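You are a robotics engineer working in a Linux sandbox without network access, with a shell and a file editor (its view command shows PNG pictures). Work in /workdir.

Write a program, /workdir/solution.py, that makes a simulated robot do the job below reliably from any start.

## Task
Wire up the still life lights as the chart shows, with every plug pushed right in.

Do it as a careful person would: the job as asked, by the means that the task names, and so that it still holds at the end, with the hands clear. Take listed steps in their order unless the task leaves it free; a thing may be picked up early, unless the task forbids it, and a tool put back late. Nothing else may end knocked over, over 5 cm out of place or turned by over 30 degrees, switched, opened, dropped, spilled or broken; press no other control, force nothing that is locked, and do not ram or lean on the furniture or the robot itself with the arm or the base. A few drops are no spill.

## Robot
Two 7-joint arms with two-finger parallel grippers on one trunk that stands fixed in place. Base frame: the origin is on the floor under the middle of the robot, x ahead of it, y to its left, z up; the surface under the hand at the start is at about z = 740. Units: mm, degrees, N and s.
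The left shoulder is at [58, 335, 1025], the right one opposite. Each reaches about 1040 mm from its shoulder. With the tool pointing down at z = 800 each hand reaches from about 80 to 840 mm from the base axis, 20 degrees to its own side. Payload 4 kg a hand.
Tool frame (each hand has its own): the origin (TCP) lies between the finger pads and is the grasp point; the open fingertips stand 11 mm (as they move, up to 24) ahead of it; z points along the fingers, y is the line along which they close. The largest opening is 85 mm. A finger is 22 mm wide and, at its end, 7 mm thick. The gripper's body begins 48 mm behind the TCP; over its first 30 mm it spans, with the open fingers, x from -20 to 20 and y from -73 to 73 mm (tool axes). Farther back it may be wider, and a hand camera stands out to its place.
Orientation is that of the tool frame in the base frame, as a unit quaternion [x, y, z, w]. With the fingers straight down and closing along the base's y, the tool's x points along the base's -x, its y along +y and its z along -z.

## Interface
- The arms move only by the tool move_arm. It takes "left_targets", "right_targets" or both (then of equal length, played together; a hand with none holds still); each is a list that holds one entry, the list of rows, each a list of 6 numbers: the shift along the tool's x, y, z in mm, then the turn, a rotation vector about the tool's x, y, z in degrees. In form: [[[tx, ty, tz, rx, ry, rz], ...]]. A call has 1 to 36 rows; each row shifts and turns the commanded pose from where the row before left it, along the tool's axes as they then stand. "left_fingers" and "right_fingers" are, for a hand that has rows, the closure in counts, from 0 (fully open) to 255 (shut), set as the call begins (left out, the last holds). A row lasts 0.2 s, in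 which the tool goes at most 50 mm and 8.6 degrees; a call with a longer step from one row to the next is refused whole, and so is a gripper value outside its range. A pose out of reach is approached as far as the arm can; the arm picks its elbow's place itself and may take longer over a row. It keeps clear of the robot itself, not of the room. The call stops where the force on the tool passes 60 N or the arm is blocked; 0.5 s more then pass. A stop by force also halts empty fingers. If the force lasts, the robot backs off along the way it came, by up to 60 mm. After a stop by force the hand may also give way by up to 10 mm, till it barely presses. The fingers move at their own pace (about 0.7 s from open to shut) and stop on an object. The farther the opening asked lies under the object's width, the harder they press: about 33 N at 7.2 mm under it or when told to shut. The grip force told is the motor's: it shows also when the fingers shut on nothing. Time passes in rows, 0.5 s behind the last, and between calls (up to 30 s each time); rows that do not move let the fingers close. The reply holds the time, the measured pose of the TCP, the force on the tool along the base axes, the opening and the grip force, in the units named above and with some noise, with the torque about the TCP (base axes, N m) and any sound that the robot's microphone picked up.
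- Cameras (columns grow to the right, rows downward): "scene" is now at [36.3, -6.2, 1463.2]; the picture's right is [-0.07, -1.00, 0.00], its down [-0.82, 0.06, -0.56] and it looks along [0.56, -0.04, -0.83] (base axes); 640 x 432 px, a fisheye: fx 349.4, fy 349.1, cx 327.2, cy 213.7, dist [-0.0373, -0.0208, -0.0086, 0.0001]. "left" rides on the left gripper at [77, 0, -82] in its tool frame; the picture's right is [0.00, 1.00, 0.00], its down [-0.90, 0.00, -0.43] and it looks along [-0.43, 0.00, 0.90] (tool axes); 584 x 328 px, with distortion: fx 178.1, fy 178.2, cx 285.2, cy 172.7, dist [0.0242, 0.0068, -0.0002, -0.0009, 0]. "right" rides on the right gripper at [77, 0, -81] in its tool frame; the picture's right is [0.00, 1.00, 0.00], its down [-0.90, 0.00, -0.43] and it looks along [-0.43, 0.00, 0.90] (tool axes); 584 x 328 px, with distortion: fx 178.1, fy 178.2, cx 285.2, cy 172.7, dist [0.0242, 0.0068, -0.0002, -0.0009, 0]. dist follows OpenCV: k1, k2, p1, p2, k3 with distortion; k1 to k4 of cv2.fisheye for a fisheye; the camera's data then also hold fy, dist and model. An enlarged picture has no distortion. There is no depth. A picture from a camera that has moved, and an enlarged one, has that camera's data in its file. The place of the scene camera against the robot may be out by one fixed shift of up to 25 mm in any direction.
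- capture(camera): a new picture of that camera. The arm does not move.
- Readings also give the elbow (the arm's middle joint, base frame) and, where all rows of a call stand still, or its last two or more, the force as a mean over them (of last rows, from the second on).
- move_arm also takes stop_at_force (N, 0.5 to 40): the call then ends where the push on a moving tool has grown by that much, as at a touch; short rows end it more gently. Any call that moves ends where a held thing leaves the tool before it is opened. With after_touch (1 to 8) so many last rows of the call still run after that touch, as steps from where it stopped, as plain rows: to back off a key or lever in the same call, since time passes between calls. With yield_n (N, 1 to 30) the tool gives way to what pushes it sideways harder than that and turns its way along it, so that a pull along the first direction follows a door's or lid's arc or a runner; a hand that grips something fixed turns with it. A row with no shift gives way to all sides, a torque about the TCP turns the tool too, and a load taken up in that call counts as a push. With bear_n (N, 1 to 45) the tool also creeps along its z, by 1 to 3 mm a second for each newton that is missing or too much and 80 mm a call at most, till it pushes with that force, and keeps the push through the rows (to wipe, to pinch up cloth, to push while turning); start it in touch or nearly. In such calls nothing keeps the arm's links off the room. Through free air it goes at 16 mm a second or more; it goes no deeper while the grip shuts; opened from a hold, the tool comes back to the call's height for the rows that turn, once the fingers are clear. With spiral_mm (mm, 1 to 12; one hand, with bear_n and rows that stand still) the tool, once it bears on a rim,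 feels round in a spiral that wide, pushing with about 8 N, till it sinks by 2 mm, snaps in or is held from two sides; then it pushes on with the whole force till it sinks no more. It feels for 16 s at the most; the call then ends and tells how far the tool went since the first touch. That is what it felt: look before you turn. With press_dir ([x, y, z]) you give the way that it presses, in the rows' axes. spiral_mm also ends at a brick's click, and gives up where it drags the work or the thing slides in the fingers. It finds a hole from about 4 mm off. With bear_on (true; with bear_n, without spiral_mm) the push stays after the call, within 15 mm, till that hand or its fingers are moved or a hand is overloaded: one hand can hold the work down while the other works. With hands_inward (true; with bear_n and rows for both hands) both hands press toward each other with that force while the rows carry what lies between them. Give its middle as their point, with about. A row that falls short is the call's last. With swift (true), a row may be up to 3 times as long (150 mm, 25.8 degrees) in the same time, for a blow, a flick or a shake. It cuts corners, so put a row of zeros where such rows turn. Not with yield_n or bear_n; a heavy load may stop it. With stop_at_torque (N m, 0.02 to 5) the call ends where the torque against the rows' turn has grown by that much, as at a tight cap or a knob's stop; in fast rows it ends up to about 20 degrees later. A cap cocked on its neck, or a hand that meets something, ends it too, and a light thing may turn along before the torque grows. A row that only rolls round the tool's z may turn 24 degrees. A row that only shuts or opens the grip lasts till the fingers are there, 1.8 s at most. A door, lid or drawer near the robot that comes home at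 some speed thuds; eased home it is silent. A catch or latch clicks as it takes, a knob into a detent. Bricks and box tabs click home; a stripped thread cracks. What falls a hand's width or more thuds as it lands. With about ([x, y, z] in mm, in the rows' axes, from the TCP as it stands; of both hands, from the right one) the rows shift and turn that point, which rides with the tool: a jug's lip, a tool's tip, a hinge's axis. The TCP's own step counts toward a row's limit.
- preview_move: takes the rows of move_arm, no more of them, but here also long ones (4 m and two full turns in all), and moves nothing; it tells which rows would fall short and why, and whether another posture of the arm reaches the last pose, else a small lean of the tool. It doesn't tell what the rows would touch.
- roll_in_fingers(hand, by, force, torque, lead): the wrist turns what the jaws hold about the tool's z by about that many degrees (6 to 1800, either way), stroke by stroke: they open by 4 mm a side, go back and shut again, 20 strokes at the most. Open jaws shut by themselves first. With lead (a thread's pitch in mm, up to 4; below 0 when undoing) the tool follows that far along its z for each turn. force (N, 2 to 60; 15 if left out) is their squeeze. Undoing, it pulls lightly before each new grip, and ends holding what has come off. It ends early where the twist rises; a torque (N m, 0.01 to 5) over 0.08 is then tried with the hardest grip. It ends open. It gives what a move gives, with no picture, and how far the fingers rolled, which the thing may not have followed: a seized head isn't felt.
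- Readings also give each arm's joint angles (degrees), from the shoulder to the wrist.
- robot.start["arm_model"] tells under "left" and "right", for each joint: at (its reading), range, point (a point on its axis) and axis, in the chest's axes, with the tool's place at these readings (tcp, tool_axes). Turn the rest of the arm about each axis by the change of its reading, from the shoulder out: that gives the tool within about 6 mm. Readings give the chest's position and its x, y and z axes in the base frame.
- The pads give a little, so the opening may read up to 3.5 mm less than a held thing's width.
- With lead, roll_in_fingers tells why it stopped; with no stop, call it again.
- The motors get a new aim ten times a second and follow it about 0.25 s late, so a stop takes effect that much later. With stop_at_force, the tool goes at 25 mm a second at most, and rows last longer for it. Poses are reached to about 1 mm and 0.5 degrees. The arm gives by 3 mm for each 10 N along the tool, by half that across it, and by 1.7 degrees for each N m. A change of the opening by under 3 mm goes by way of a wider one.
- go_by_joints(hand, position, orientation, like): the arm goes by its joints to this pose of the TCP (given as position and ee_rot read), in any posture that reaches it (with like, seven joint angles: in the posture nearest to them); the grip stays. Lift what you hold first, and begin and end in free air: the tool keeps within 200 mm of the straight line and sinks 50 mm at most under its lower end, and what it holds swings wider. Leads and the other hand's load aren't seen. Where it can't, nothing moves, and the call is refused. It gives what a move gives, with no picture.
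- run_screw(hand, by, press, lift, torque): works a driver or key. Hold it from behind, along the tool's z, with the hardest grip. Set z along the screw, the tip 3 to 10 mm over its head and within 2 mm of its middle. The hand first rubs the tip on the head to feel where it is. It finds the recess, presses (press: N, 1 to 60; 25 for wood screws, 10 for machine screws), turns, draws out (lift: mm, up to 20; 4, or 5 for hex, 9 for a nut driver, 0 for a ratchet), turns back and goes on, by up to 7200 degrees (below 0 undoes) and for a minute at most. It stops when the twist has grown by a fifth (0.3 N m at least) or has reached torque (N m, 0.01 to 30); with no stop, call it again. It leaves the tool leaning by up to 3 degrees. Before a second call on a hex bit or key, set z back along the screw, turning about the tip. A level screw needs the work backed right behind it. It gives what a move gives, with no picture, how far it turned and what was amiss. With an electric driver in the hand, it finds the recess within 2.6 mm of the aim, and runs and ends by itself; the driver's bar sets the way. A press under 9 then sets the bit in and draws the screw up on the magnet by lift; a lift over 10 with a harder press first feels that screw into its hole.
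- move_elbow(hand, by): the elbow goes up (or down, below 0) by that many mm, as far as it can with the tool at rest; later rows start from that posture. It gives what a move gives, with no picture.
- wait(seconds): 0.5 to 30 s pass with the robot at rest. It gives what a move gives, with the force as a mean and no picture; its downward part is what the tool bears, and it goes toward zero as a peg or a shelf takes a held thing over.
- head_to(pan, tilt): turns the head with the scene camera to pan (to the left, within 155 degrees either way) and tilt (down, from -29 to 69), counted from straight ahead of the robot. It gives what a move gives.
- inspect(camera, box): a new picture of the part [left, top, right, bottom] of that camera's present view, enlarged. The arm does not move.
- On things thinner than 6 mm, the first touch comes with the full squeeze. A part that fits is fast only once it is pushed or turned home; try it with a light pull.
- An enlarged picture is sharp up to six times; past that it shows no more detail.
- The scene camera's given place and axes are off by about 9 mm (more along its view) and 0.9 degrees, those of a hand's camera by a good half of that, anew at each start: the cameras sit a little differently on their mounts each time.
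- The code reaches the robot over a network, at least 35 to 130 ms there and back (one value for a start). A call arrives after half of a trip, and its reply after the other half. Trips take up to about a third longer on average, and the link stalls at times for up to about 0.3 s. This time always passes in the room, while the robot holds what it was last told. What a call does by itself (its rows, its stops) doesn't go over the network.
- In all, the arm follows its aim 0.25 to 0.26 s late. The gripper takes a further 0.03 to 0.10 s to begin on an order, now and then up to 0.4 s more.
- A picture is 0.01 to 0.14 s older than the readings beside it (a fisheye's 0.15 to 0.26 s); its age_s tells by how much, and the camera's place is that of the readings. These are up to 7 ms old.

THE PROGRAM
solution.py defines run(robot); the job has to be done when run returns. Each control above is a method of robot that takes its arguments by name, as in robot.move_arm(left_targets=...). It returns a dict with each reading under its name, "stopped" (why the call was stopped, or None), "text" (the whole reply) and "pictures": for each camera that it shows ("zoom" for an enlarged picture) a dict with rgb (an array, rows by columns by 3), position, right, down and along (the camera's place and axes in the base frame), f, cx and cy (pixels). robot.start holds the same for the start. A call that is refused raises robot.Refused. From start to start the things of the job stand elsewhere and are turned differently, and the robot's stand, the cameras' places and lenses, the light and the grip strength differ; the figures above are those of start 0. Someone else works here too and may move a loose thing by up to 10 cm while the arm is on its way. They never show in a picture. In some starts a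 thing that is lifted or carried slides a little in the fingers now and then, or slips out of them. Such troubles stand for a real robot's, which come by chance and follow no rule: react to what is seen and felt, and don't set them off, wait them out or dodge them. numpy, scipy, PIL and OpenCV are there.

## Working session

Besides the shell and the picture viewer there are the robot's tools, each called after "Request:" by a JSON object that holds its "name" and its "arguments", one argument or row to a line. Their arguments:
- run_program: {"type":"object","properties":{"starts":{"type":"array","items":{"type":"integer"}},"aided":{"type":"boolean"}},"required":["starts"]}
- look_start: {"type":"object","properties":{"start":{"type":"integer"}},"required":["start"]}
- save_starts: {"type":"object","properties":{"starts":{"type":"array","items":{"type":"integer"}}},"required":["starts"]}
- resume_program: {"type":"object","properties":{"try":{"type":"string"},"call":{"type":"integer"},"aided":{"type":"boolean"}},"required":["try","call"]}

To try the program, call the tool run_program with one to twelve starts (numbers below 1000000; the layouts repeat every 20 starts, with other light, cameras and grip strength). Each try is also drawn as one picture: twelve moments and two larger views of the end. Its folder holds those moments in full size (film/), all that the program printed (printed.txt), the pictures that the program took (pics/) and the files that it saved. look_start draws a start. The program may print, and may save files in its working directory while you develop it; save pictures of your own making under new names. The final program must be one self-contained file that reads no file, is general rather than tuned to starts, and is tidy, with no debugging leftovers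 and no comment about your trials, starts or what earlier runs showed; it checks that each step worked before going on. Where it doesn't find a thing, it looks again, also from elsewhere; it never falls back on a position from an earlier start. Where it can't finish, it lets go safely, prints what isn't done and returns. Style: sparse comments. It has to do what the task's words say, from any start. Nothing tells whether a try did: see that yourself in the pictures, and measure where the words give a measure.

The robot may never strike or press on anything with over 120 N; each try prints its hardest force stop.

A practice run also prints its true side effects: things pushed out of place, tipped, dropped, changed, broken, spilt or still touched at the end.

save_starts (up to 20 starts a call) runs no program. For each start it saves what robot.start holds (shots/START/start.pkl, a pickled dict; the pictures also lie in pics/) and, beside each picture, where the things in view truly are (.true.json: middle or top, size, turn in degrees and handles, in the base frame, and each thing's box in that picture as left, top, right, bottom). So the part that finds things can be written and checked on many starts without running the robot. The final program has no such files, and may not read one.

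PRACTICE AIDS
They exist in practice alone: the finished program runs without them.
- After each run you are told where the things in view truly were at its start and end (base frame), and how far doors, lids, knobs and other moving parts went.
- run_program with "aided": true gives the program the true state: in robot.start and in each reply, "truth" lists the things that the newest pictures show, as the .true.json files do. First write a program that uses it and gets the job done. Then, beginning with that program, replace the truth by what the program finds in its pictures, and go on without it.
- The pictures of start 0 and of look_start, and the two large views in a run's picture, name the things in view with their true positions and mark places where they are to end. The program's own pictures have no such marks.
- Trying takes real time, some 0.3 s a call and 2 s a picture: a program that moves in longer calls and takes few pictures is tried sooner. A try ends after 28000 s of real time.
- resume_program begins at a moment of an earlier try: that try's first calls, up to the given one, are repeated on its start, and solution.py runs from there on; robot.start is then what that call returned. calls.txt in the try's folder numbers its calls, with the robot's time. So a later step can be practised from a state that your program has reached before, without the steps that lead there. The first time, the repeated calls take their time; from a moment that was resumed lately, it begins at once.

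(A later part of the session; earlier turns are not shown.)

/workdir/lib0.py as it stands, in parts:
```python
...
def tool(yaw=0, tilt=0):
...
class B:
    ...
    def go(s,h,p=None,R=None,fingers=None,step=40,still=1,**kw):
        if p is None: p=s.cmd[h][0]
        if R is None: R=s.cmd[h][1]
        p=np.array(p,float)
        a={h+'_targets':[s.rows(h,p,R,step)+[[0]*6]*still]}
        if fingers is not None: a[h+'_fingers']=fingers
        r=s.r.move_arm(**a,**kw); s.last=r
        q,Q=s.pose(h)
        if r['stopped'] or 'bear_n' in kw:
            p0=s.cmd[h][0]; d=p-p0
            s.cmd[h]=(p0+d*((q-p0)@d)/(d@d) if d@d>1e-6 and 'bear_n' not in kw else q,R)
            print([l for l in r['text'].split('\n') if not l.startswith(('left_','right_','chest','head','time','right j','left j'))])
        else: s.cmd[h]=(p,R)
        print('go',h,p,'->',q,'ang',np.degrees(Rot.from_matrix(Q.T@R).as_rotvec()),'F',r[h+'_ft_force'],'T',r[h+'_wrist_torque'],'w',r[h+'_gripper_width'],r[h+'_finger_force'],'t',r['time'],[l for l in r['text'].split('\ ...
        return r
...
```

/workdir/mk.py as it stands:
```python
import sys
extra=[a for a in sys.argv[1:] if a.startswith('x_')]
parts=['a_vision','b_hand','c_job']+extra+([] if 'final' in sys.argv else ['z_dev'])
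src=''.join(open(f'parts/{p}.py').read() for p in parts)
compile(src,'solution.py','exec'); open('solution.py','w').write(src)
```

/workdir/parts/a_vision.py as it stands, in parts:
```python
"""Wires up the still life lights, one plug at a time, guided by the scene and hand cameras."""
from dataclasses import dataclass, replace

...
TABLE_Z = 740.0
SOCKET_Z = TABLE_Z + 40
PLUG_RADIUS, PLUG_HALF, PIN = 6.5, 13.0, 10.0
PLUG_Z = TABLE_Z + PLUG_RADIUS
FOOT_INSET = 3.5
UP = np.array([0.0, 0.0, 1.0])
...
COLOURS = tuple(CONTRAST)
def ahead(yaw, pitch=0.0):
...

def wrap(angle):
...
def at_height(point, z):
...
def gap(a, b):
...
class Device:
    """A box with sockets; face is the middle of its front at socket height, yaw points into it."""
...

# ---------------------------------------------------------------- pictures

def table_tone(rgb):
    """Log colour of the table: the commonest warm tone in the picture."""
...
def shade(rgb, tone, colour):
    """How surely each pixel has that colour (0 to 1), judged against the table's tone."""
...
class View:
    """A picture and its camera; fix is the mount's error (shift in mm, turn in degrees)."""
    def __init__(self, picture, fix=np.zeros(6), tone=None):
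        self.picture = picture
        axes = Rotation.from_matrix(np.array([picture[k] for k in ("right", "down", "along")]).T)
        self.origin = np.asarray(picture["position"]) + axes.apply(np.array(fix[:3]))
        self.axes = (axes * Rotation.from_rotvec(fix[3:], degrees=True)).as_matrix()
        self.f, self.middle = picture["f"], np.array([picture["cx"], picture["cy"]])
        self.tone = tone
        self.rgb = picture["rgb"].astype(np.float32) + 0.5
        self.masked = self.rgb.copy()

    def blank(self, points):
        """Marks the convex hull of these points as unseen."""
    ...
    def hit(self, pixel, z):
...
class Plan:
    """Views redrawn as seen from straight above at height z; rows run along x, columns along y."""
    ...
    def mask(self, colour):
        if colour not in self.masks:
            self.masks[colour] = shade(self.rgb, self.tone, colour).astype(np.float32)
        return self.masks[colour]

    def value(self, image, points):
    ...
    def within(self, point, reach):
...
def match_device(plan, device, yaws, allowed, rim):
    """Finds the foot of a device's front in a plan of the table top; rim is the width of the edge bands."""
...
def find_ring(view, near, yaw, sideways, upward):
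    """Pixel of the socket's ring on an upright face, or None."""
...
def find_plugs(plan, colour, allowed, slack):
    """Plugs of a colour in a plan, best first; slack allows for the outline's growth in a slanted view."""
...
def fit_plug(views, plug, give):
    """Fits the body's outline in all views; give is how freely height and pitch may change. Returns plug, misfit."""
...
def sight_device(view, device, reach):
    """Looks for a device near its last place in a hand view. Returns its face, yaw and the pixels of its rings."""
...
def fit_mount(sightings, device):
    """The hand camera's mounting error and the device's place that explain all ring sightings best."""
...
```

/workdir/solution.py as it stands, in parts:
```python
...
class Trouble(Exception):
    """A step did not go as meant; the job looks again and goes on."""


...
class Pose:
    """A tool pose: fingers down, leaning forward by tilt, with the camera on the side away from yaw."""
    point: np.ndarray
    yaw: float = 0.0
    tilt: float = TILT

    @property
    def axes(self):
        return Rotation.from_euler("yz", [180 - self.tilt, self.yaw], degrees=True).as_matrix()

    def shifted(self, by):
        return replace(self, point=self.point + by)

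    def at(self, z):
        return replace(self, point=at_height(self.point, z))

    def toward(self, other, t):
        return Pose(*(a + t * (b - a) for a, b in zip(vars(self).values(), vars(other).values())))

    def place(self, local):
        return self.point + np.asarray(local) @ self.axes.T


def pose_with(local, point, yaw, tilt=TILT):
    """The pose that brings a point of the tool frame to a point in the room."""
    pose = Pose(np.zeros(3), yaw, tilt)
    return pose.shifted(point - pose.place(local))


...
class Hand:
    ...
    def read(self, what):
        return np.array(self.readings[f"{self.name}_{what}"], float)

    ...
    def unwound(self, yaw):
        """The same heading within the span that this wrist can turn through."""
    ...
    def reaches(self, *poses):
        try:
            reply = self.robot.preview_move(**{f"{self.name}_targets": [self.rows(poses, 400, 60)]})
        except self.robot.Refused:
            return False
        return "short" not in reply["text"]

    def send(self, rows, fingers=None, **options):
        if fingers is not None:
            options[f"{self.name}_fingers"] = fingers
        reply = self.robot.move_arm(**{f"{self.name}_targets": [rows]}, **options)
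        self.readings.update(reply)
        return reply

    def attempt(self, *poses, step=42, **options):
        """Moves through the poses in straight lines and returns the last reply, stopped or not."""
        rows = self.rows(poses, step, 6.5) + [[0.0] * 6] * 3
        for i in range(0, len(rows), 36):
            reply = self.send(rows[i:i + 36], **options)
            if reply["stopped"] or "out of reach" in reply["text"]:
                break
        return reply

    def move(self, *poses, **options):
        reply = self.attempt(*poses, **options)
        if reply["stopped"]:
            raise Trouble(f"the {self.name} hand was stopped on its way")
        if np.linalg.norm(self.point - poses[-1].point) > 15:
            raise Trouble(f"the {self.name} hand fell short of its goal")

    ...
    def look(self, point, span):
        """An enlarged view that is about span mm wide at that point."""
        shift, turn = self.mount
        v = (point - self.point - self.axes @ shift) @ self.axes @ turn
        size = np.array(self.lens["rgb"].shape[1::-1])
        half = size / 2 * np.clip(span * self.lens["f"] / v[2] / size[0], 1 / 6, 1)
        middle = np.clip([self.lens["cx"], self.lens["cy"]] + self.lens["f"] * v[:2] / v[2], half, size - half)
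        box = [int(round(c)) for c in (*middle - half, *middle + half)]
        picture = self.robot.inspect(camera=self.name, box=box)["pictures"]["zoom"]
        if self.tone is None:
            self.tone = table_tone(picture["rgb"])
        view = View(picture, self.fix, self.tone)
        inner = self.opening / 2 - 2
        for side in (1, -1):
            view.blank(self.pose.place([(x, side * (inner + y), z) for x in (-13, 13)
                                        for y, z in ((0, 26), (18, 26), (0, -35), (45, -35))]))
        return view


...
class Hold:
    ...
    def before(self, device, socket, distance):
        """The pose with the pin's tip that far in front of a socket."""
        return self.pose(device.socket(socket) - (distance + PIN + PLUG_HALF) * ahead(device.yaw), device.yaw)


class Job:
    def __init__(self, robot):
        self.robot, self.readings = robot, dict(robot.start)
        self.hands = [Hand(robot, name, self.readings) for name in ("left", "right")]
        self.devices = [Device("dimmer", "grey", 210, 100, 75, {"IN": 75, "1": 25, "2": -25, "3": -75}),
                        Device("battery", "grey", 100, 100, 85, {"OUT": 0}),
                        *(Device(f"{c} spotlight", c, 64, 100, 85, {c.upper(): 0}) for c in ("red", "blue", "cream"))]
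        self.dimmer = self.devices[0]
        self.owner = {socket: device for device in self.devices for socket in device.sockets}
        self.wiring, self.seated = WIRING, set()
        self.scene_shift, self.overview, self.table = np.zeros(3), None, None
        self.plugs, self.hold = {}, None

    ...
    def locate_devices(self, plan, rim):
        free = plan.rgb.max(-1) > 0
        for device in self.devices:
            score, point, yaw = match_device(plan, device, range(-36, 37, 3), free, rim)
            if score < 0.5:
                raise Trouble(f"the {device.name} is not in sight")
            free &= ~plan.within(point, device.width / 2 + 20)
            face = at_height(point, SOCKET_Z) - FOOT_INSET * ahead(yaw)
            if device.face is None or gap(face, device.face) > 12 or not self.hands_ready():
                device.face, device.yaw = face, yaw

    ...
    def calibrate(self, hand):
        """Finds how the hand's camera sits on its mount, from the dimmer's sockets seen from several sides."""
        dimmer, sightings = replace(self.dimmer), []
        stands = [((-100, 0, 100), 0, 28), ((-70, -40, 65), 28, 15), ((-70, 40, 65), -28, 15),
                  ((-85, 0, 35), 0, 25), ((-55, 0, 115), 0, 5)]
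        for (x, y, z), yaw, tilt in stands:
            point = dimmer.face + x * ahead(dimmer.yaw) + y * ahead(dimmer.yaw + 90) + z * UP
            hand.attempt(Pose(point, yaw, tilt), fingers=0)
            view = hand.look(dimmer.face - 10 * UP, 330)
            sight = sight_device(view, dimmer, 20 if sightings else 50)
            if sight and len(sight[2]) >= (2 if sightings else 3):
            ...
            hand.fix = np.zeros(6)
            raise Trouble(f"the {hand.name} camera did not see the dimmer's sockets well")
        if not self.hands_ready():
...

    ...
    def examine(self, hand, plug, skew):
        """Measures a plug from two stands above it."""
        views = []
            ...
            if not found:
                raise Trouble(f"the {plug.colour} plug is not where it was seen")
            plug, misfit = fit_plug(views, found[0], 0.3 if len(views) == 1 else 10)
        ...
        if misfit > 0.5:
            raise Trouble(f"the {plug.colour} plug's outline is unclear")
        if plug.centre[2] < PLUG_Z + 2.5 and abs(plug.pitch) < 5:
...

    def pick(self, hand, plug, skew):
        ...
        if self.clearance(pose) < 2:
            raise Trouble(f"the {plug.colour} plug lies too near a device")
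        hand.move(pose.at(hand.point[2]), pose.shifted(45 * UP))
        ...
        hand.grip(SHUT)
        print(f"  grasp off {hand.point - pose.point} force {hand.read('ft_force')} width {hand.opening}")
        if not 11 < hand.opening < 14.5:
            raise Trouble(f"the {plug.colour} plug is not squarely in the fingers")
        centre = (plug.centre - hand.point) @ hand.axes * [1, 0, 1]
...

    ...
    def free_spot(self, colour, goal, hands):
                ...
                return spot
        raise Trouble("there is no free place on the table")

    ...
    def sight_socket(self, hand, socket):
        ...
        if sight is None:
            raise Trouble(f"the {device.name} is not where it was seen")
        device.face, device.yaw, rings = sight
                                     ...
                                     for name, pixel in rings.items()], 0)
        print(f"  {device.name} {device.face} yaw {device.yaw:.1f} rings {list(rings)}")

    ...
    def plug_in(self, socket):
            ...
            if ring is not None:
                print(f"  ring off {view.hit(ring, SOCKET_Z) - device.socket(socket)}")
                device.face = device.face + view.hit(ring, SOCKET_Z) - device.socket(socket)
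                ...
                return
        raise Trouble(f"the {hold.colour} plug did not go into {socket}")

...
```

View /workdir/tmp/a.png

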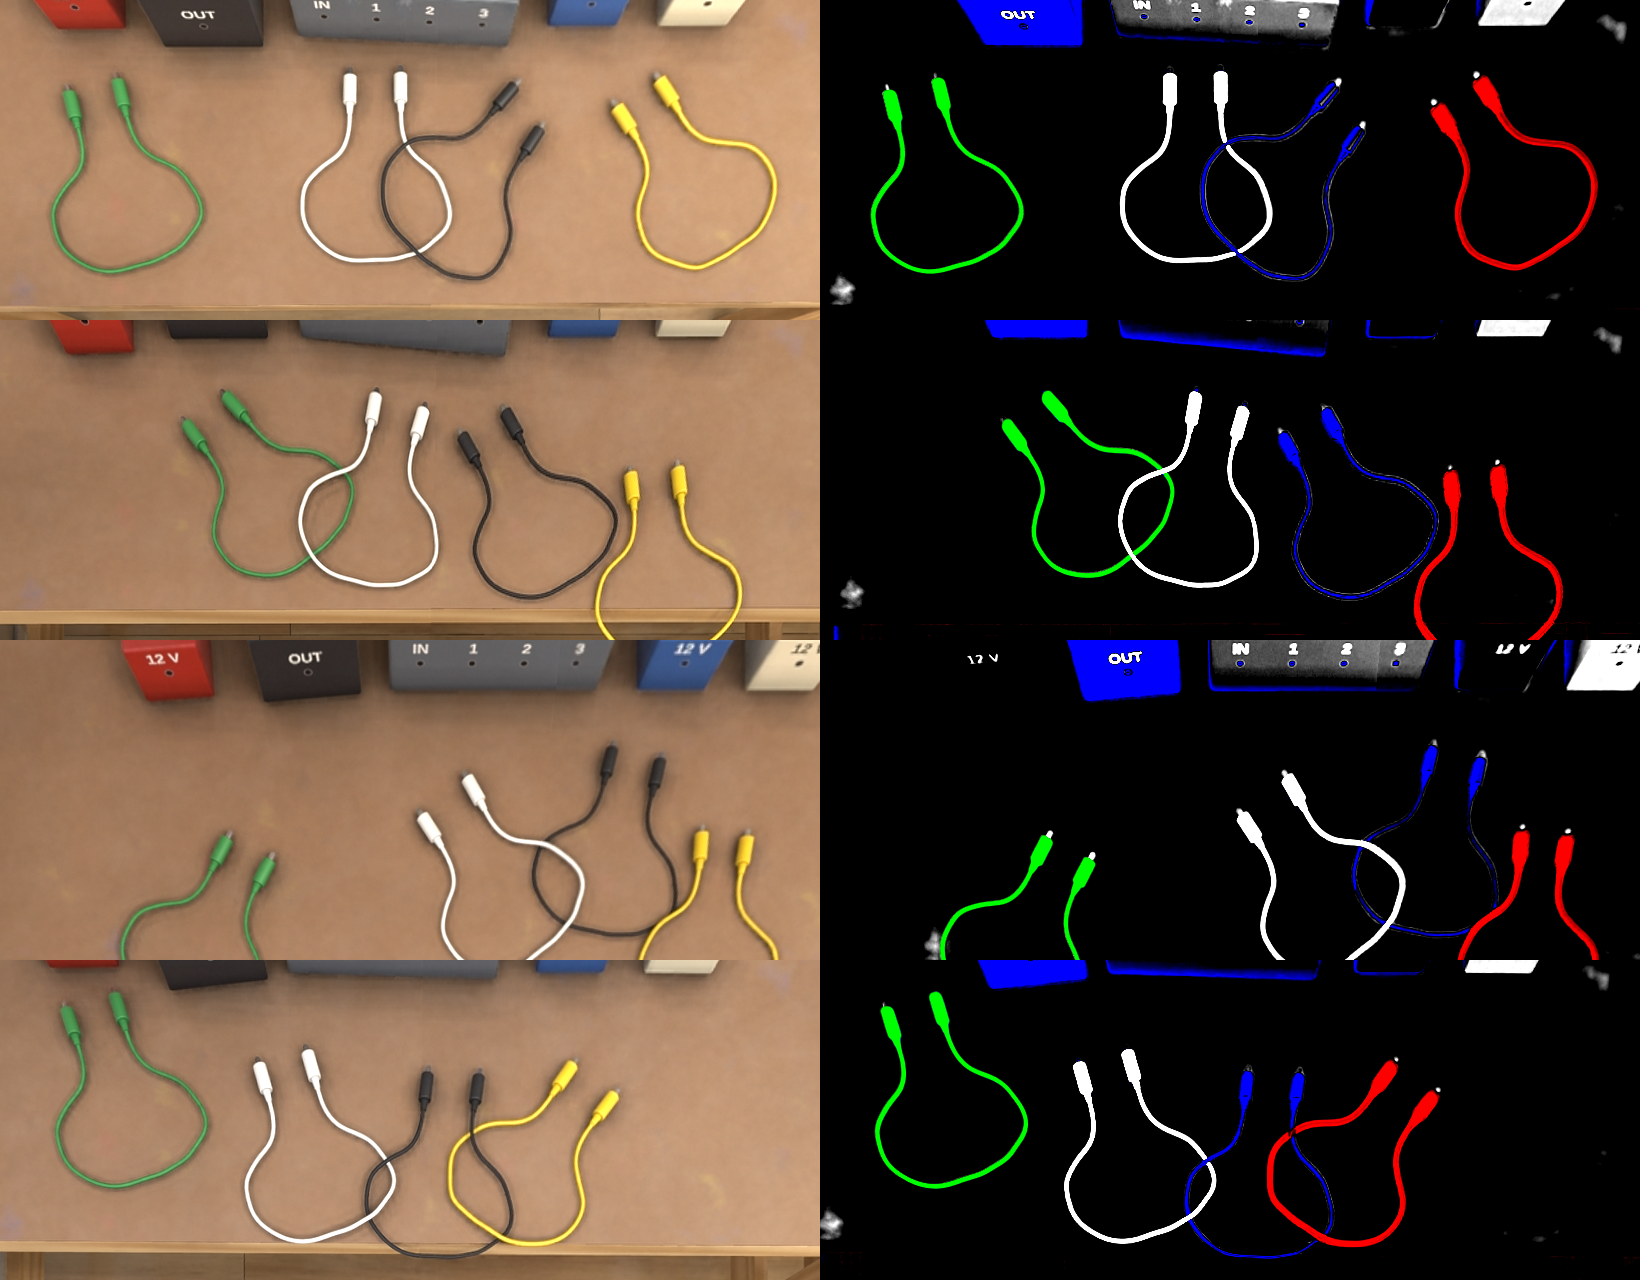

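```bash
cd /workdir && mkdir -p old && cp parts/*.py old/ && python - <<'EOF'
p='/workdir/parts/a_vision.py'; s=open(p).read()
s=s.replace('''            self.masks[colour] = shade(self.rgb, self.tone, colour).astype(np.float32)
''','''            mask = shade(self.rgb, self.tone, colour).astype(np.float32)
            if colour == "black":  # fills the highlight along a plug
                mask = ndimage.grey_closing(mask, size=2 * int(2.3 / self.step) + 1)
            self.masks[colour] = mask
''')
open(p,'w').write(s)
EOF
cat > parts/b_hand.py <<'EOF'


# ---------------------------------------------------------------- arms

TILT = 10.0
CARRY_Z = TABLE_Z + 135
HANG_Z = TABLE_Z + 550
FINGER_REACH = 24.0
GRIP_DEPTH = 20.5
GRIP_BEHIND = 4.0
AJAR, WIDE, SHUT = 180, 150, 255
SWING_ROWS = 7  # one swing of a hanging lead
STILL = [0.0] * 6


class Trouble(Exception):
    """A step did not go as meant; the job looks again and goes on."""


@dataclass(eq=False)
class Pose:
    """A tool pose: fingers down, leaning forward by tilt, with the camera on the side away from yaw."""
    point: np.ndarray
    yaw: float = 0.0
    tilt: float = TILT

    @property
    def axes(self):
        return Rotation.from_euler("yz", [180 - self.tilt, self.yaw], degrees=True).as_matrix()

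    def shifted(self, by):
        return replace(self, point=self.point + by)

    def at(self, z):
        return replace(self, point=at_height(self.point, z))

    def place(self, local):
        return self.point + np.asarray(local) @ self.axes.T


def pose_with(local, point, yaw, tilt=TILT):
    """The pose that brings a point of the tool frame to a point in the room."""
    pose = Pose(np.zeros(3), yaw, tilt)
    return pose.shifted(point - pose.place(local))


def gripper_shell():
    slices = [(24, -11, 11, 22), (12, -11, 11, 25), (0, -11, 11, 29), (-15, -20, 20, 40), (-30, -20, 20, 58),
              (-48, -22, 22, 64), (-62, -30, 30, 64), (-78, -42, 42, 64), (-70, 40, 100, 46), (-110, -45, 100, 46)]
    return np.array([(x, y, z) for z, low, high, half in slices
                     for x in np.linspace(low, high, 5) for y in np.linspace(-half, half, 11)])


SHELL = gripper_shell()
RESTS = {"left": Pose(np.array([145.0, 498, 960]), 100, 0), "right": Pose(np.array([60.0, -560, 1000]), -125, 0)}


class Hand:
    def __init__(self, robot, name, readings):
        self.robot, self.name, self.readings = robot, name, readings
        self.side = 1 if name == "left" else -1
        self.shoulder = np.array([58.0, 335 * self.side, 1025])
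        self.rest, self.ready = RESTS[name], Pose(np.array([340.0, 390 * self.side, 1010]), 45 * self.side, 0)
        self.fix, self.tone, self.calibrated = np.zeros(6), None, False
        self.lens = robot.capture(camera=name)["pictures"][name]
        view = View(self.lens)
        self.mount = self.axes.T @ (view.origin - self.point), self.axes.T @ view.axes

    def read(self, what):
        return np.array(self.readings[f"{self.name}_{what}"], float)

    @property
    def point(self):
        return self.read("position")

    @property
    def axes(self):
        return Rotation.from_quat(self.read("ee_rot")).as_matrix()

    @property
    def opening(self):
        return float(self.read("gripper_width"))

    @property
    def pose(self):
        axes = self.axes
        yaw = np.degrees(np.arctan2(-axes[0, 1], axes[1, 1]))
        return Pose(self.point, yaw, np.degrees(np.arctan2(axes[:, 2] @ ahead(yaw), -axes[2, 2])))

    @property
    def resting(self):
        return np.linalg.norm(self.point - self.rest.point) < 30

    def bearing(self, point):
        return np.degrees(np.arctan2(point[1] - self.shoulder[1], point[0] - self.shoulder[0]))

    def twist(self, pose):
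        """How far the wrist is turned from its stop; below zero the elbow has to swing out."""
        return (self.side * (pose.yaw - self.bearing(pose.point)) + 60) % 360 - 60

    def allows(self, pose):
        return -35 <= self.twist(pose) <= 285

    def rows(self, poses, step, turn=6.5, blend=1):
        """Rows through the poses in straight lines; blend spreads each change of speed over that many rows."""
        marks = [np.array([*p.point, self.bearing(p.point) + self.side * self.twist(p), p.tilt])
                 for p in (self.pose, *poses)]
        path = [marks[0]] * (blend - 1)
        for a, b in zip(marks, marks[1:]):
            count = int(max(np.linalg.norm(b[:3] - a[:3]) / step, np.linalg.norm(b[3:] - a[3:]) / turn)) + 1
            path += list(np.linspace(a, b, count + 1)[1:])
        path += [marks[-1]] * (blend - 1)
        point, axes, rows = self.point, self.axes, []
        for mark in np.lib.stride_tricks.sliding_window_view(np.array(path), blend, axis=0).mean(-1):
            pose = Pose(mark[:3], *mark[3:])
            roll = Rotation.from_matrix(axes.T @ pose.axes).as_rotvec(degrees=True)
            rows.append([float(v) for v in (*axes.T @ (pose.point - point), *roll)])
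            point, axes = pose.point, pose.axes
        return rows

    def route(self, poses):
        return [self.ready, *poses] if self.resting else list(poses)

    def reaches(self, *poses):
        if not all(map(self.allows, poses)):
            return False
        try:
            reply = self.robot.preview_move(**{f"{self.name}_targets": [self.rows(self.route(poses), 400, 90)]})
        except self.robot.Refused:
            return False
        return "short" not in reply["text"]

    def send(self, rows, fingers=None, **options):
        if fingers is not None:
            options[f"{self.name}_fingers"] = fingers
        try:
            reply = self.robot.move_arm(**{f"{self.name}_targets": [rows]}, **options)
        except self.robot.Refused as refusal:
            raise Trouble(f"the {self.name} hand refused a move: {refusal}")
        self.readings.update(reply)
        return reply

    def attempt(self, *poses, step=44, blend=1, pause=2, **options):
        """Moves through the poses and returns the last reply, stopped or not."""
        rows = self.rows(self.route(poses), step, blend=blend) + [STILL] * pause
        for i in range(0, len(rows), 36):
            reply = self.send(rows[i:i + 36], **options)
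            if reply["stopped"] or "out of reach" in reply["text"]:
                break
        return reply

    def move(self, *poses, **options):
        reply = self.attempt(*poses, **options)
        if reply["stopped"]:
            raise Trouble(f"the {self.name} hand was stopped on its way")
        if np.linalg.norm(self.point - poses[-1].point) > 25:
            raise Trouble(f"the {self.name} hand fell short of its goal")

    def settle(self, pose, tolerance):
        for _ in range(4):
            if np.linalg.norm(self.point - pose.point) < tolerance:
                return
            self.move(pose, pause=3)

    def grip(self, counts):
        self.send([STILL], fingers=counts)

    def fold(self):
        """Goes to rest by the joints, with the elbow up and the wrist unwound."""
        like = [-self.side * self.bearing(self.rest.point), -5, 0, 128, 0, 57, 180 - self.twist(self.rest)]
        try:
            self.readings.update(self.robot.go_by_joints(
                hand=self.name, position=self.rest.point.tolist(), like=[float(a) for a in like],
                orientation=Rotation.from_matrix(self.rest.axes).as_quat().tolist()))
        except self.robot.Refused:
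            self.attempt(self.ready, self.rest)

    def park(self):
        if not self.resting:
            rise = [self.pose.at(CARRY_Z + 40)] if self.point[2] < CARRY_Z + 30 else []
            self.attempt(*rise, self.ready, pause=0)
            self.fold()

    def look(self, point, span):
        """An enlarged view that is about span mm wide at that point."""
        shift, turn = self.mount
        v = (point - self.point - self.axes @ shift) @ self.axes @ turn
        size = np.array(self.lens["rgb"].shape[1::-1])
        half = size / 2 * np.clip(span * self.lens["f"] / v[2] / size[0], 1 / 6, 1)
        middle = np.clip([self.lens["cx"], self.lens["cy"]] + self.lens["f"] * v[:2] / v[2], half, size - half)
        box = [int(round(c)) for c in (*middle - half, *middle + half)]
        picture = self.robot.inspect(camera=self.name, box=box)["pictures"]["zoom"]
        if self.tone is None:
            self.tone = table_tone(picture["rgb"])
        view = View(picture, self.fix, self.tone)
        inner = self.opening / 2 - 2
        for side in (1, -1):
            view.blank(self.pose.place([(x, side * (inner + y), z) for x in (-13, 13)
                                        for y, z in ((0, 26), (18, 26), (0, -35), (45, -35))]))
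        return view


@dataclass(eq=False)
class Hold:
    """A plug in a hand: its middle in the tool frame, and the tool's tilt that holds it level."""
    hand: Hand
    colour: str
    centre: np.ndarray = field(default_factory=lambda: np.array([-GRIP_BEHIND, 0, GRIP_DEPTH]))
    tilt: float = TILT
    exact: bool = True

    def pose(self, centre, yaw):
        return pose_with(self.centre, centre, yaw, self.tilt)

    def before(self, device, socket, distance):
        """The pose with the pin's tip that far in front of a socket."""
        return self.pose(device.socket(socket) - (distance + PIN + PLUG_HALF) * ahead(device.yaw), device.yaw)

    def lookout(self, device, socket):
        aside = 22 * (np.sign(device.sockets[socket]) or self.hand.side)
        return self.before(device, socket, 18).shifted(aside * ahead(device.yaw + 90)).at(CARRY_Z + 10)

    def hanging(self, over, z=HANG_Z, back=0, tilt=70):
        """The pose in which the lead hangs over a point, or is drawn back from it toward the shoulder."""
        yaw = self.hand.bearing(over)
        centre = at_height(over, z) + (32 - back) * ahead(yaw)
        return pose_with(self.centre, centre, yaw + 8 * self.hand.side, tilt)

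    def laying(self, landing):
        """The poses that set the hanging plug down at a point and lay it flat."""
        return [self.hanging(landing, HANG_Z - 55, -25), self.hanging(landing, HANG_Z - 95, 10),
                self.hanging(landing, HANG_Z - 240, 120, 45), self.hanging(landing, HANG_Z - 300, 140, 32)]
EOF
sed -i 's/^from dataclasses import dataclass, replace/from collections import Counter\nfrom dataclasses import dataclass, field, replace/' parts/a_vision.py
cat > parts/c_job.py <<'EOF'


# ---------------------------------------------------------------- the table

APRON = 270  # depth of the free table in front of the row of devices


class Bench:
    """What the scene camera tells: where the devices stand and where the loose leads lie."""

    def __init__(self, robot):
        self.robot = robot
        self.devices = [Device("dimmer", "grey", 210, 100, 75, {"IN": 75, "1": 25, "2": -25, "3": -75}),
                        Device("battery", "grey", 100, 100, 85, {"OUT": 0}),
                        *(Device(f"{c} spotlight", c, 64, 100, 85, {c.upper(): 0}) for c in ("red", "blue", "cream"))]
        self.dimmer = self.devices[0]
        self.owner = {socket: device for device in self.devices for socket in device.sockets}
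        self.seated = set()
        self.shift, self.trued = np.zeros(3), False
        self.overview = self.table = self.allowed = None
        self.views = []

    @property
    def origin(self):
        """The middle of the row's front, on the table."""
        return np.array([np.median([d.face[0] for d in self.devices]), self.dimmer.face[1], TABLE_Z])

    def socket(self, name):
        return self.owner[name].socket(name)

    def true_up(self, dimmer):
        """Takes over the dimmer's place as a hand measured it, and with it the scene camera's error."""
        if not self.trued:
            self.shift, self.trued = dimmer.face - self.dimmer.face, True
            for device in self.devices:
                device.face = device.face + self.shift
        self.dimmer.face, self.dimmer.yaw = dimmer.face, dimmer.yaw

    def zoom(self, corners):
        pixels = self.overview.pixel(np.array(corners) - self.shift)
        box = np.clip([pixels.min(0), pixels.max(0)], 0, self.overview.rgb.shape[1::-1])
        picture = self.robot.inspect(camera="scene", box=[int(c) for c in box.ravel()])["pictures"]["zoom"]
        return View({**picture, "position": picture["position"] + self.shift}, tone=self.overview.tone)

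    def locate_devices(self, plan, rim):
        free = plan.rgb.max(-1) > 0
        for device in self.devices:
            score, point, yaw = match_device(plan, device, range(-36, 37, 3), free, rim)
            if score >= 0.5:
                face = at_height(point, SOCKET_Z) - FOOT_INSET * ahead(yaw)
                if not self.trued or gap(face, device.face) > 14:
                    device.face, device.yaw = face, yaw
            elif device.face is None:
                raise Trouble(f"the {device.name} is not in sight")
            free &= ~plan.within(device.face, device.width / 2 + 20)

    def look_round(self, pan=0, tilt=55):
        self.robot.head_to(pan=pan, tilt=tilt)
        self.overview = View(self.robot.capture(camera="scene")["pictures"]["scene"])
        self.overview.tone = table_tone(Plan([self.overview], (400, -450), (850, 450), TABLE_Z, 4).rgb)
        self.locate_devices(Plan([self.overview], (350, -650), (950, 650), TABLE_Z, 3), 6)

    def survey(self):
        middle = self.origin
        self.views = [self.zoom([middle + (x, y + side, 0) for x in (-310, 80) for side in (-240, 240)])
                      for y in (-50, 370, -470)]
        self.locate_devices(Plan(self.views, middle[:2] - (160, 520), middle[:2] + (120, 520), TABLE_Z, 2), 4)
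        self.table = Plan(self.views, middle[:2] - (340, 700), middle[:2] + (80, 600), PLUG_Z, 1)
        self.allowed = self.open_table()

    def open_table(self):
        """The part of the table's plan that neither a device nor a seated plug hides."""
        plan, eye = self.table, self.views[0].origin
        hidden = np.zeros(plan.rgb.shape[:2], np.uint8)
        solids = [[d.face + u * ahead(d.yaw) + w * ahead(d.yaw + 90) + (z - 40) * UP for u in (0, d.depth + 30)
                   for w in (-d.width / 2 - 15, d.width / 2 + 15) for z in (0, 135)] for d in self.devices]
        solids += [[self.socket(s) + u * ahead(self.owner[s].yaw) + w * ahead(self.owner[s].yaw + 90)
                    for u in (0, -38) for w in (-12, 12)] for s in self.seated]
        for corners in solids:
            rays = np.array(corners) - eye
            flat = eye + rays * ((plan.low[2] - eye[2]) / rays[:, 2:])
            outline = ((flat - plan.low)[:, 1::-1] / plan.step).astype(np.int32)
            cv2.fillConvexPoly(hidden, cv2.convexHull(outline), 1)
        return hidden == 0

    def loose_plugs(self, colour):
        return [p for p in find_plugs(self.table, colour, self.allowed, 2) if p.score > 0.85]

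    def lead_area(self, colour, right, left):
        """The area of a lead that lies on the table between two lines."""
        x, y = self.table.points[..., 0] - self.origin[0], self.table.points[..., 1]
        zone = self.allowed & (y > right) & (y < left) & (x > -APRON) & (x < -25)
        return (self.table.mask(colour)[zone] > 0.6).sum() * self.table.step ** 2

    def clearance(self, pose):
        """How far the gripper at this pose stays, sideways, from the devices and seated plugs that reach up to it."""
        points, least = pose.place(SHELL), np.inf
        for d in self.devices:
            u, w = (points - d.face) @ ahead(d.yaw), (points - d.face) @ ahead(d.yaw + 90)
            boxes = [(0, 0, d.width / 2, d.height)] + ([(25, 0, 48, 135)] if "spot" in d.name else [])
            boxes += [(-40, side, 8, 47) for name, side in d.sockets.items() if name in self.seated]
            for front, side, half, height in boxes:
                low = points[:, 2] < TABLE_Z + height + 4
                least = min(least, np.maximum(front - u, np.abs(w - side) - half)[low].min(initial=np.inf))
        return least

    def free_spots(self, colour, goal, hands):
        """Places for a plug that are clear of the other leads, the best first."""
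        others = np.max([self.table.mask(c) for c in COLOURS if c != colour], 0) > 0.6
        room = ndimage.distance_transform_edt(~(others & self.allowed)) * self.table.step
        front = min(d.face[0] for d in self.devices if abs(d.face[1] - goal[1]) < 250 or d is self.dimmer)
        spots = np.array([(front - x, goal[1] + y, PLUG_Z) for x in range(80, 220, 10) for y in range(-400, 401, 10)])
        clear = np.min([self.table.value(room, spots + (u, 0, 0)) for u in (-25, -10, 5, 20)], 0)
        cost = 15 * np.maximum(0, 26 - clear) + np.abs(spots[:, 1] - goal[1]) + 0.5 * np.abs(front - 95 - spots[:, 0])
        for hand in hands:
            cost += 20 * np.maximum(0, np.hypot(spots[:, 0] - 110, spots[:, 1] - hand.shoulder[1]) - 660)
        return spots[np.argsort(cost)]


def clutter(plan, plug, pose):
    """The area of leads where the fingertips would come down beside a plug."""
    u, w = np.mgrid[-14:15, -20:21]
    points = pose.place([0, 0, GRIP_DEPTH]) + u[..., None] * ahead(pose.yaw) + w[..., None] * ahead(pose.yaw + 90)
    own = np.abs((points - plug.centre) @ ahead(plug.yaw + 90)) < 11
    leads = np.max([plan.value(plan.mask(c), points) * ~(own & (c in (plug.colour, "black"))) for c in COLOURS], 0)
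    return float((leads > 0.6).sum())


def grasp_pose(plug, skew=0):
    tilt = TILT + np.clip(plug.pitch, -12, 12)
    pose = pose_with([0, 0, GRIP_DEPTH], plug.centre - GRIP_BEHIND * ahead(plug.yaw + skew), plug.yaw + skew, tilt)
    lowest = pose.place([[11, 0, FINGER_REACH], [-11, 0, FINGER_REACH]])[:, 2].min()
    return pose.shifted(max(0, TABLE_Z + 1 - lowest) * UP)


# ---------------------------------------------------------------- the job

WIRING = {"white": ("3", "BLUE"), "green": ("2", "CREAM"), "black": ("IN", "OUT"), "yellow": ("1", "RED")}


class Job:
    def __init__(self, robot):
        self.robot, self.readings = robot, dict(robot.start)
        self.hands = [Hand(robot, name, self.readings) for name in ("left", "right")]
        self.bench = Bench(robot)
        self.wiring, self.hold = WIRING, None
        self.brought, self.set_aside, self.relaid = set(), Counter(), Counter()
        self.misses = []

    # -------- measuring

    def survey(self):
        for hand in self.hands:
            hand.park()
        self.bench.survey()

    def calibrate(self, hand):
        """Finds how the hand's camera sits on its mount, from the dimmer's sockets seen from several sides."""
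        dimmer, sightings, misfit = replace(self.bench.dimmer), [], np.inf
        stands = [((-100, 0, 100), 0, 28), ((-70, -40, 65), 28, 15), ((-70, 40, 65), -28, 15),
                  ((-85, 0, 35), 0, 25), ((-55, 0, 115), 0, 5)]
        for (x, y, z), yaw, tilt in stands:
            point = dimmer.face + x * ahead(dimmer.yaw) + y * ahead(dimmer.yaw + 90) + z * UP
            hand.attempt(Pose(point, yaw, tilt), fingers=0, pause=3)
            view = hand.look(dimmer.face - 10 * UP, 330)
            sight = sight_device(view, dimmer, 20 if sightings else 50)
            if sight and len(sight[2]) >= (2 if sightings else 3):
                sightings.append((view.picture, sight[2]))
                hand.fix, dimmer.face, dimmer.yaw, misfit = fit_mount(sightings, dimmer)
            elif not sightings:
                break
        note(f"  calib {len(sightings)} {hand.fix} {dimmer.face} {dimmer.yaw:.1f} {misfit:.2f}")
        if len(sightings) < 4 or misfit > 1.0:
            hand.fix = np.zeros(6)
            raise Trouble(f"the {hand.name} camera did not see the dimmer's sockets well")
        self.bench.true_up(dimmer)
        hand.calibrated = True

    def examine(self, hand, plug, skew):
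        """Measures a plug from two stands above it."""
        views = []
        for offset, height in ((65, CARRY_Z), (0, CARRY_Z - 25)):
            pose = grasp_pose(plug, skew).at(height)
            stands = [pose.shifted(side * offset * ahead(pose.yaw + 90)) for side in (1, -1)]
            pose = min(stands, key=lambda p: max(gap(p.point, hand.shoulder), 560) + 4 * max(0, 10 - hand.twist(p)))
            if self.bench.clearance(pose) < 10:
                pose = pose.at(CARRY_Z + 35)
            hand.attempt(pose, fingers=WIDE if skew else AJAR, pause=3)
            views.append(hand.look(plug.centre, 150 if offset == 0 else 190))
            reach = 15 if offset == 0 else 32
            plan = Plan(views[-1:], plug.centre[:2] - 80, plug.centre[:2] + 80, plug.centre[2], 0.75)
            found = [p for p in find_plugs(plan, plug.colour, plan.within(plug.centre, reach + 15), 0.5)
                     if p.score > 0.8 and gap(p.centre, plug.centre) < reach and abs(wrap(p.yaw - plug.yaw)) < 25]
            if not found:
                raise Trouble(f"the {plug.colour} plug is not where it was seen")
            nearest = min(found, key=lambda p: gap(p.centre, plug.centre))
            plug, misfit = fit_plug(views, nearest, 0.3 if len(views) == 1 else 10)
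        note(f"  plug {plug.centre - self.bench.origin} yaw {plug.yaw:.1f} pitch {plug.pitch:.1f} misfit {misfit:.2f}")
        if misfit > 0.5:
            raise Trouble(f"the {plug.colour} plug's outline is unclear")
        if plug.centre[2] < PLUG_Z + 2.5 and abs(plug.pitch) < 5:
            flat, _ = fit_plug(views[1:], replace(plug, centre=at_height(plug.centre, PLUG_Z), pitch=0.0), 0.01)
            plug = replace(flat, pitch=0.0)
        return plug

    def sight_socket(self, hand, device):
        view = hand.look(device.face - 20 * UP, device.width + 160)
        sight = sight_device(view, device, 24)
        if sight is None:
            raise Trouble(f"the {device.name} is not where it was seen")
        device.face, device.yaw, rings = sight
        rings = {name: pixel for name, pixel in rings.items() if name not in self.bench.seated}
        if rings:
            device.face = np.median([view.hit(pixel, SOCKET_Z) - device.sockets[name] * ahead(device.yaw + 90)
                                     for name, pixel in rings.items()], 0)
        note(f"  {device.name} {device.face} yaw {device.yaw:.1f} rings {list(rings)}")

    # -------- handling

    def pick(self, hand, plug, skew):
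        self.misses.append(plug.centre)
        plug = self.examine(hand, plug, skew)
        pose = grasp_pose(plug, skew)
        if self.bench.clearance(pose) < 2:
            raise Trouble(f"the {plug.colour} plug lies too near a device")
        hand.move(pose.at(hand.point[2]), pose.shifted(45 * UP), pause=0)
        hand.move(pose.shifted(14 * UP), stop_at_force=6)
        hand.settle(pose.shifted(14 * UP), 1.0)
        hand.attempt(pose, step=3, stop_at_force=4)
        if hand.point[2] > pose.point[2] + 0.7 and hand.read("ft_force")[2] < 2:
            hand.attempt(pose, step=1, stop_at_force=4)
        hand.grip(SHUT)
        note(f"  grasp off {hand.point - pose.point} force {hand.read('ft_force')} width {hand.opening}")
        if not 11 < hand.opening < 14.5:
            raise Trouble(f"the {plug.colour} plug is not squarely in the fingers")
        centre = (plug.centre - hand.point) @ hand.axes * [1, 0, 1]
        exact = plug.pitch == 0 or abs(plug.pitch) < 12 and self.relaid[plug.colour] % 2 == 1
        self.hold = Hold(hand, plug.colour, centre, np.clip(hand.pose.tilt - plug.pitch, -10, 35), exact)
        self.carry(hand.pose.shifted(12 * UP), step=6, pause=0)
        hand.look(hand.pose.place(centre), 60)
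        self.misses.pop()

    def carry(self, *poses, **options):
        hand = self.hold.hand
        try:
            hand.move(*poses, **options)
        finally:
            if hand.opening < 2:
                self.hold = None
        if hand.opening < 10:
            raise Trouble("the plug slipped in the fingers")

    def swing_over(self, landing, end):
        """Lifts the held lead clear of the table, and lays it from the landing to the end pose."""
        hold, hand = self.hold, self.hold.hand
        lane = self.bench.origin[0] - 130
        start = np.array([lane, hand.point[1], 0])
        self.brought.discard(hold.colour)
        self.carry(hand.pose.at(CARRY_Z), hold.hanging(start, HANG_Z - 90), step=24, blend=3, pause=3)
        self.carry(hold.hanging(start), hold.hanging(np.array([lane, landing[1], 0])), step=40, blend=SWING_ROWS)
        self.carry(*hold.laying(landing), step=18, blend=3, pause=0)
        self.carry(end, step=22, blend=3)

    def lay_down(self, spot, yaw=0):
        hand, pose = self.hold.hand, self.hold.pose(spot, yaw)
        self.carry(pose.at(CARRY_Z), pose.shifted(45 * UP), step=25, pause=0)
        hand.attempt(pose.shifted(0.5 * UP), step=5, stop_at_force=3)
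        self.let_go(hand)

    def lay_aside(self, goal, *other_hands):
        """Lays the held plug on a free place near the goal, to be taken up anew."""
        hold = self.hold
        hands = [hold.hand, *other_hands]
        for spot in self.bench.free_spots(hold.colour, goal, hands)[:160:8]:
            pose = hold.pose(spot, 0)
            if self.bench.clearance(pose) > 5 and all(hand.reaches(pose.at(CARRY_Z), pose) for hand in hands):
                note(f"  aside at {spot - self.bench.origin}")
                self.relaid[hold.colour] += 1
                return self.lay_down(spot)
        raise Trouble("there is no free place on the table")

    def let_go(self, hand):
        hand.grip(AJAR)
        self.hold = None
        hand.attempt(hand.pose.at(max(CARRY_Z, hand.point[2])), pause=0)

    def plug_in(self, socket):
        hold, hand, device = self.hold, self.hold.hand, self.bench.owner[socket]
        self.sight_socket(hand, device)
        pose = hold.before(device, socket, 14)
        self.carry(pose.shifted(-6 * ahead(device.yaw) + 55 * UP), step=20, pause=0)
        self.carry(pose, stop_at_force=5)
        hand.settle(pose, 1.0)
        view = hand.look(hand.pose.place(hold.centre) + 12 * ahead(device.yaw), 100)
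        ring = find_ring(view, device.socket(socket), device.yaw, 4, 4)
        if ring is not None:
            note(f"  ring off {view.hit(ring, SOCKET_Z) - device.socket(socket)}")
            device.face = device.face + view.hit(ring, SOCKET_Z) - device.socket(socket)
        pose = hold.before(device, socket, 3)
        self.carry(pose, step=4, pause=3)
        hand.settle(pose, 0.7)
        if not self.push_home(device, socket):
            self.carry(hand.pose.shifted(-30 * ahead(device.yaw)), step=5)
            raise Trouble(f"the {hold.colour} plug did not go into {socket}")
        self.bench.seated.add(socket)
        self.relaid[hold.colour] = 0
        self.let_go(hand)

    def push_home(self, device, socket):
        hand, inward = self.hold.hand, ahead(device.yaw)
        flush = self.hold.before(device, socket, -PIN)
        for stroke, force in ((7, 5), (8.5, 16), (2.5, 16), (2.5, 16)):
            reply = hand.send(hand.rows([hand.pose.shifted(stroke * inward)], 2) + [STILL], stop_at_force=force)
            note(f"  push {hand.point - flush.point} force {hand.read('ft_force')}")
            if "snap" in reply["text"]:
                return True
            if reply["stopped"]:
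                break
        return False

    # -------- deciding

    def open_sockets(self, colour):
        return [s for s in self.wiring[colour] if s not in self.bench.seated]

    def loose_plugs(self, colour):
        plugs = self.bench.loose_plugs(colour)[:len(self.open_sockets(colour))]
        note(f" {colour} plugs {[(p.centre[:2] - self.bench.origin[:2], round(p.yaw), round(p.score, 2)) for p in plugs]}")
        return plugs

    def best_grasp(self, plugs, hands):
        """The (hand, plug, skew) that promises the cleanest grasp, or None."""
        options = []
        for plug in plugs:
            missed = sum(gap(plug.centre, miss) < 20 for miss in self.misses)
            for skew in (0, 15, -15, 30, -30):
                pose = grasp_pose(plug, skew)
                cost = 3 * abs(skew) + clutter(self.bench.table, plug, pose) + 300 * missed - 100 * plug.score
                if missed < 3 and self.bench.clearance(pose) > 6:
                    options += [(cost + 0.2 * gap(pose.point, hand.shoulder), hand, plug, skew) for hand in hands]
        for cost, hand, plug, skew in sorted(options, key=lambda option: option[0]):
            pose = grasp_pose(plug, skew)
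            if gap(pose.point, hand.shoulder) < 850 and hand.reaches(pose.at(CARRY_Z), pose):
                note(f" {hand.name} takes {plug.centre[:2] - self.bench.origin[:2]} skew {skew} cost {cost:.0f}")
                return hand, plug, skew
        return None

    def take(self, plugs, hands, goal):
        """Picks up a plug with one of these hands and tells if it did; else the other hand brings it nearer."""
        grasp = self.best_grasp(plugs, hands)
        if grasp:
            self.pick(*grasp)
            return True
        grasp = self.best_grasp(plugs, [hand for hand in self.hands if hand not in hands])
        if not grasp:
            raise Trouble("no hand can take a plug")
        self.pick(*grasp)
        self.carry(grasp[0].pose.at(CARRY_Z), stop_at_force=5)
        self.lay_aside(goal, *hands[:1])
        return False

    def in_the_way(self, colour):
        """A loose lead of the other side that lies where this side's leads are to go."""
        place = {c: [self.bench.socket(s)[1] - self.bench.origin[1] for s in sockets] for c, sockets in self.wiring.items()}
        ours = [c for c in place if (sum(place[c]) > 0) == (sum(place[colour]) > 0)]
        span = self.bench.origin[1] + np.array([place[c] for c in ours])
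        for other in reversed(list(self.wiring)):
            if other not in ours and len(self.open_sockets(other)) == 2 and self.set_aside[other] < 3:
                margin = 0 if self.set_aside[other] else 60
                if self.bench.lead_area(other, span.min() - margin, span.max() + margin) > 250:
                    return other
        return None

    def clear_away(self, colour):
        """Moves a loose lead to the free end of the table, beyond the row."""
        note(f"CLEAR {colour}")
        hand, origin = self.hands[1], self.bench.origin
        taken = any(self.bench.lead_area(c, origin[1] - 700, origin[1] - 480) > 500 for c in COLOURS if c != colour)
        spot = at_height(origin + (-80, -490 if taken else -625, 0), PLUG_Z)
        if self.take(self.loose_plugs(colour), [hand], origin):
            yaw = min(0, hand.bearing(spot) + 12)
            self.swing_over(spot + (-30, 55, 0), self.hold.pose(spot, yaw).at(CARRY_Z))
            self.set_aside[colour] += 1
            self.lay_down(spot, yaw)

    def bring(self, colour):
        """Carries a loose lead to its sockets and plugs the held end in."""
        note(f"BRING {colour}")
        near, far = self.wiring[colour]
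        device, origin = self.bench.owner[near], self.bench.origin
        outward = np.sign(self.bench.socket(far)[1] - self.bench.socket(near)[1])
        landings = {}
        for hand in self.hands:
            hold = Hold(hand, colour)
            for beyond in (20, -15, -50, -100):
                landing = np.array([min(origin[0], self.bench.socket(far)[0]) - 115, self.bench.socket(far)[1] + outward * beyond, 0])
                if hand.reaches(hold.hanging(landing), *hold.laying(landing), *self.plugging(hold, near)):
                    landings[hand] = landing
                    break
        if self.take(self.loose_plugs(colour), list(landings), origin):
            note(f"  landing {landings[self.hold.hand][:2] - origin[:2]}")
            self.swing_over(landings[self.hold.hand], self.hold.lookout(device, near))
            self.brought.add(colour)
            self.plug_in(near) if self.hold.exact else self.lay_aside(device.socket(near))

    def plugging(self, hold, socket):
        device = self.bench.owner[socket]
        return [hold.lookout(device, socket), hold.before(device, socket, 14), hold.before(device, socket, -PIN - 12)]

    def connect(self, colour):
        """Plugs in one more end of a lead that lies near its sockets."""
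        note(f"CONNECT {colour}")
        plugs, sockets = self.loose_plugs(colour), self.open_sockets(colour)
        if not plugs:
            self.brought.discard(colour)
            raise Trouble(f"no {colour} plug is in sight")
        socket, plug = min(((s, p) for s in sockets for p in plugs),
                           key=lambda pair: gap(self.bench.socket(pair[0]), pair[1].centre)
                           + 200 * sum(gap(pair[1].centre, miss) < 20 for miss in self.misses))
        goal = self.bench.socket(socket)
        hands = [hand for hand in self.hands if hand.reaches(*self.plugging(Hold(hand, colour), socket))]
        if self.take([plug], hands, goal):
            self.carry(self.hold.hand.pose.at(CARRY_Z), stop_at_force=5, pause=0)
            if not self.hold.exact:
                return self.lay_aside(goal)
            self.carry(self.hold.lookout(self.bench.owner[socket], socket), step=25, pause=3)
            self.plug_in(socket)

    def advance(self, colour):
        if len(self.open_sockets(colour)) < 2 or colour in self.brought:
            return self.connect(colour)
        other = self.in_the_way(colour)
        self.clear_away(other) if other else self.bring(colour)

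    def recover(self):
        """Sets down what is held and brings the hands up."""
        if self.hold:
            hand = self.hold.hand
            try:
                self.carry(hand.pose.at(max(CARRY_Z, hand.point[2])), stop_at_force=6)
                self.lay_aside(hand.point)
            except Trouble as trouble:
                note("TROUBLE2", trouble)
                if self.hold:
                    hand.attempt(replace(hand.pose, tilt=TILT).at(TABLE_Z + 30), stop_at_force=4)
        for hand in self.hands:
            if not hand.resting:
                self.let_go(hand)

    def run(self):
        for hand in self.hands:
            hand.fold()
        self.bench.look_round()
        tries = Counter()
        while True:
            left = [c for c in self.wiring if self.open_sockets(c) and tries[c] < 9]
            if not left:
                break
            tries[left[0]] += 1
            try:
                self.survey()
                for hand in self.hands:
                    if not hand.calibrated:
                        self.calibrate(hand)
                        hand.park()
                        if hand is self.hands[-1]:
                            self.survey()
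                self.advance(left[0])
            except Trouble as trouble:
                note("TROUBLE", trouble)
                self.recover()
        self.survey()
        print("seated", sorted(self.bench.seated))


def run(robot):
    Job(robot).run()
EOF
cat > parts/z_dev.py <<'EOF'


# ---- development hooks
import builtins as _b, traceback as _tb, pickle as _pk
np.set_printoptions(precision=1, suppress=True, linewidth=200)
_log = open("log.txt", "w"); _rec = open("rec.pkl", "wb")
_state = {"calls": 0, "t": 0}
def print(*a):
    _b.print(f"[{_state['calls']} {_state['t']:.0f}s]", *a, file=_log, flush=True)
note = print
def _keep(n, k, r):
    r = dict(r); r["pictures"] = {c: {**p, "rgb": cv2.imencode(".png", p["rgb"])[1]} for c, p in r.get("pictures", {}).items()}
    _pk.dump((n, k, r), _rec); _rec.flush()
class _Spy:
    def __init__(s, r): s._r = r; s.start = r.start; s.Refused = r.Refused; _keep("start", {}, r.start)
    def __getattr__(s, n):
        def f(**k):
            try:
                r = getattr(s._r, n)(**k)
            except s.Refused as e:
                _state["calls"] += 1; _keep(n, k, {"refused": str(e)}); print("    > refused", n, str(e)[:120]); raise
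            _keep(n, k, r)
            _state["calls"] += 1
            _state["t"] = r.get("time", _state["t"])
            if n != "preview_move":
                for l in r["text"].split("\n"):
                    if l.startswith(("heard", "stopped")) or "out of reach" in l: print("    >", l[:130])
            if r.get("truth"): _state["truth"] = r["truth"]
            return r
        return f
_run = run
def run(robot):
    try:
        _run(_Spy(robot))
    except Exception:
        print(_tb.format_exc()); _b.print("CRASH")
EOF
cat > lg.sh <<'EOF'
#!/bin/bash
# compact log
sed -E 's/ +/ /g; s/: the force on the tool.*//; s/\[ /[/g; s/array//g' runs/$1/log.txt | awk '{k=$0; sub(/^\[[^]]*\]/,"",k); if(k!=p) print; p=k}' | cut -c1-170
EOF
python mk.py
```

```text
(no output)
```

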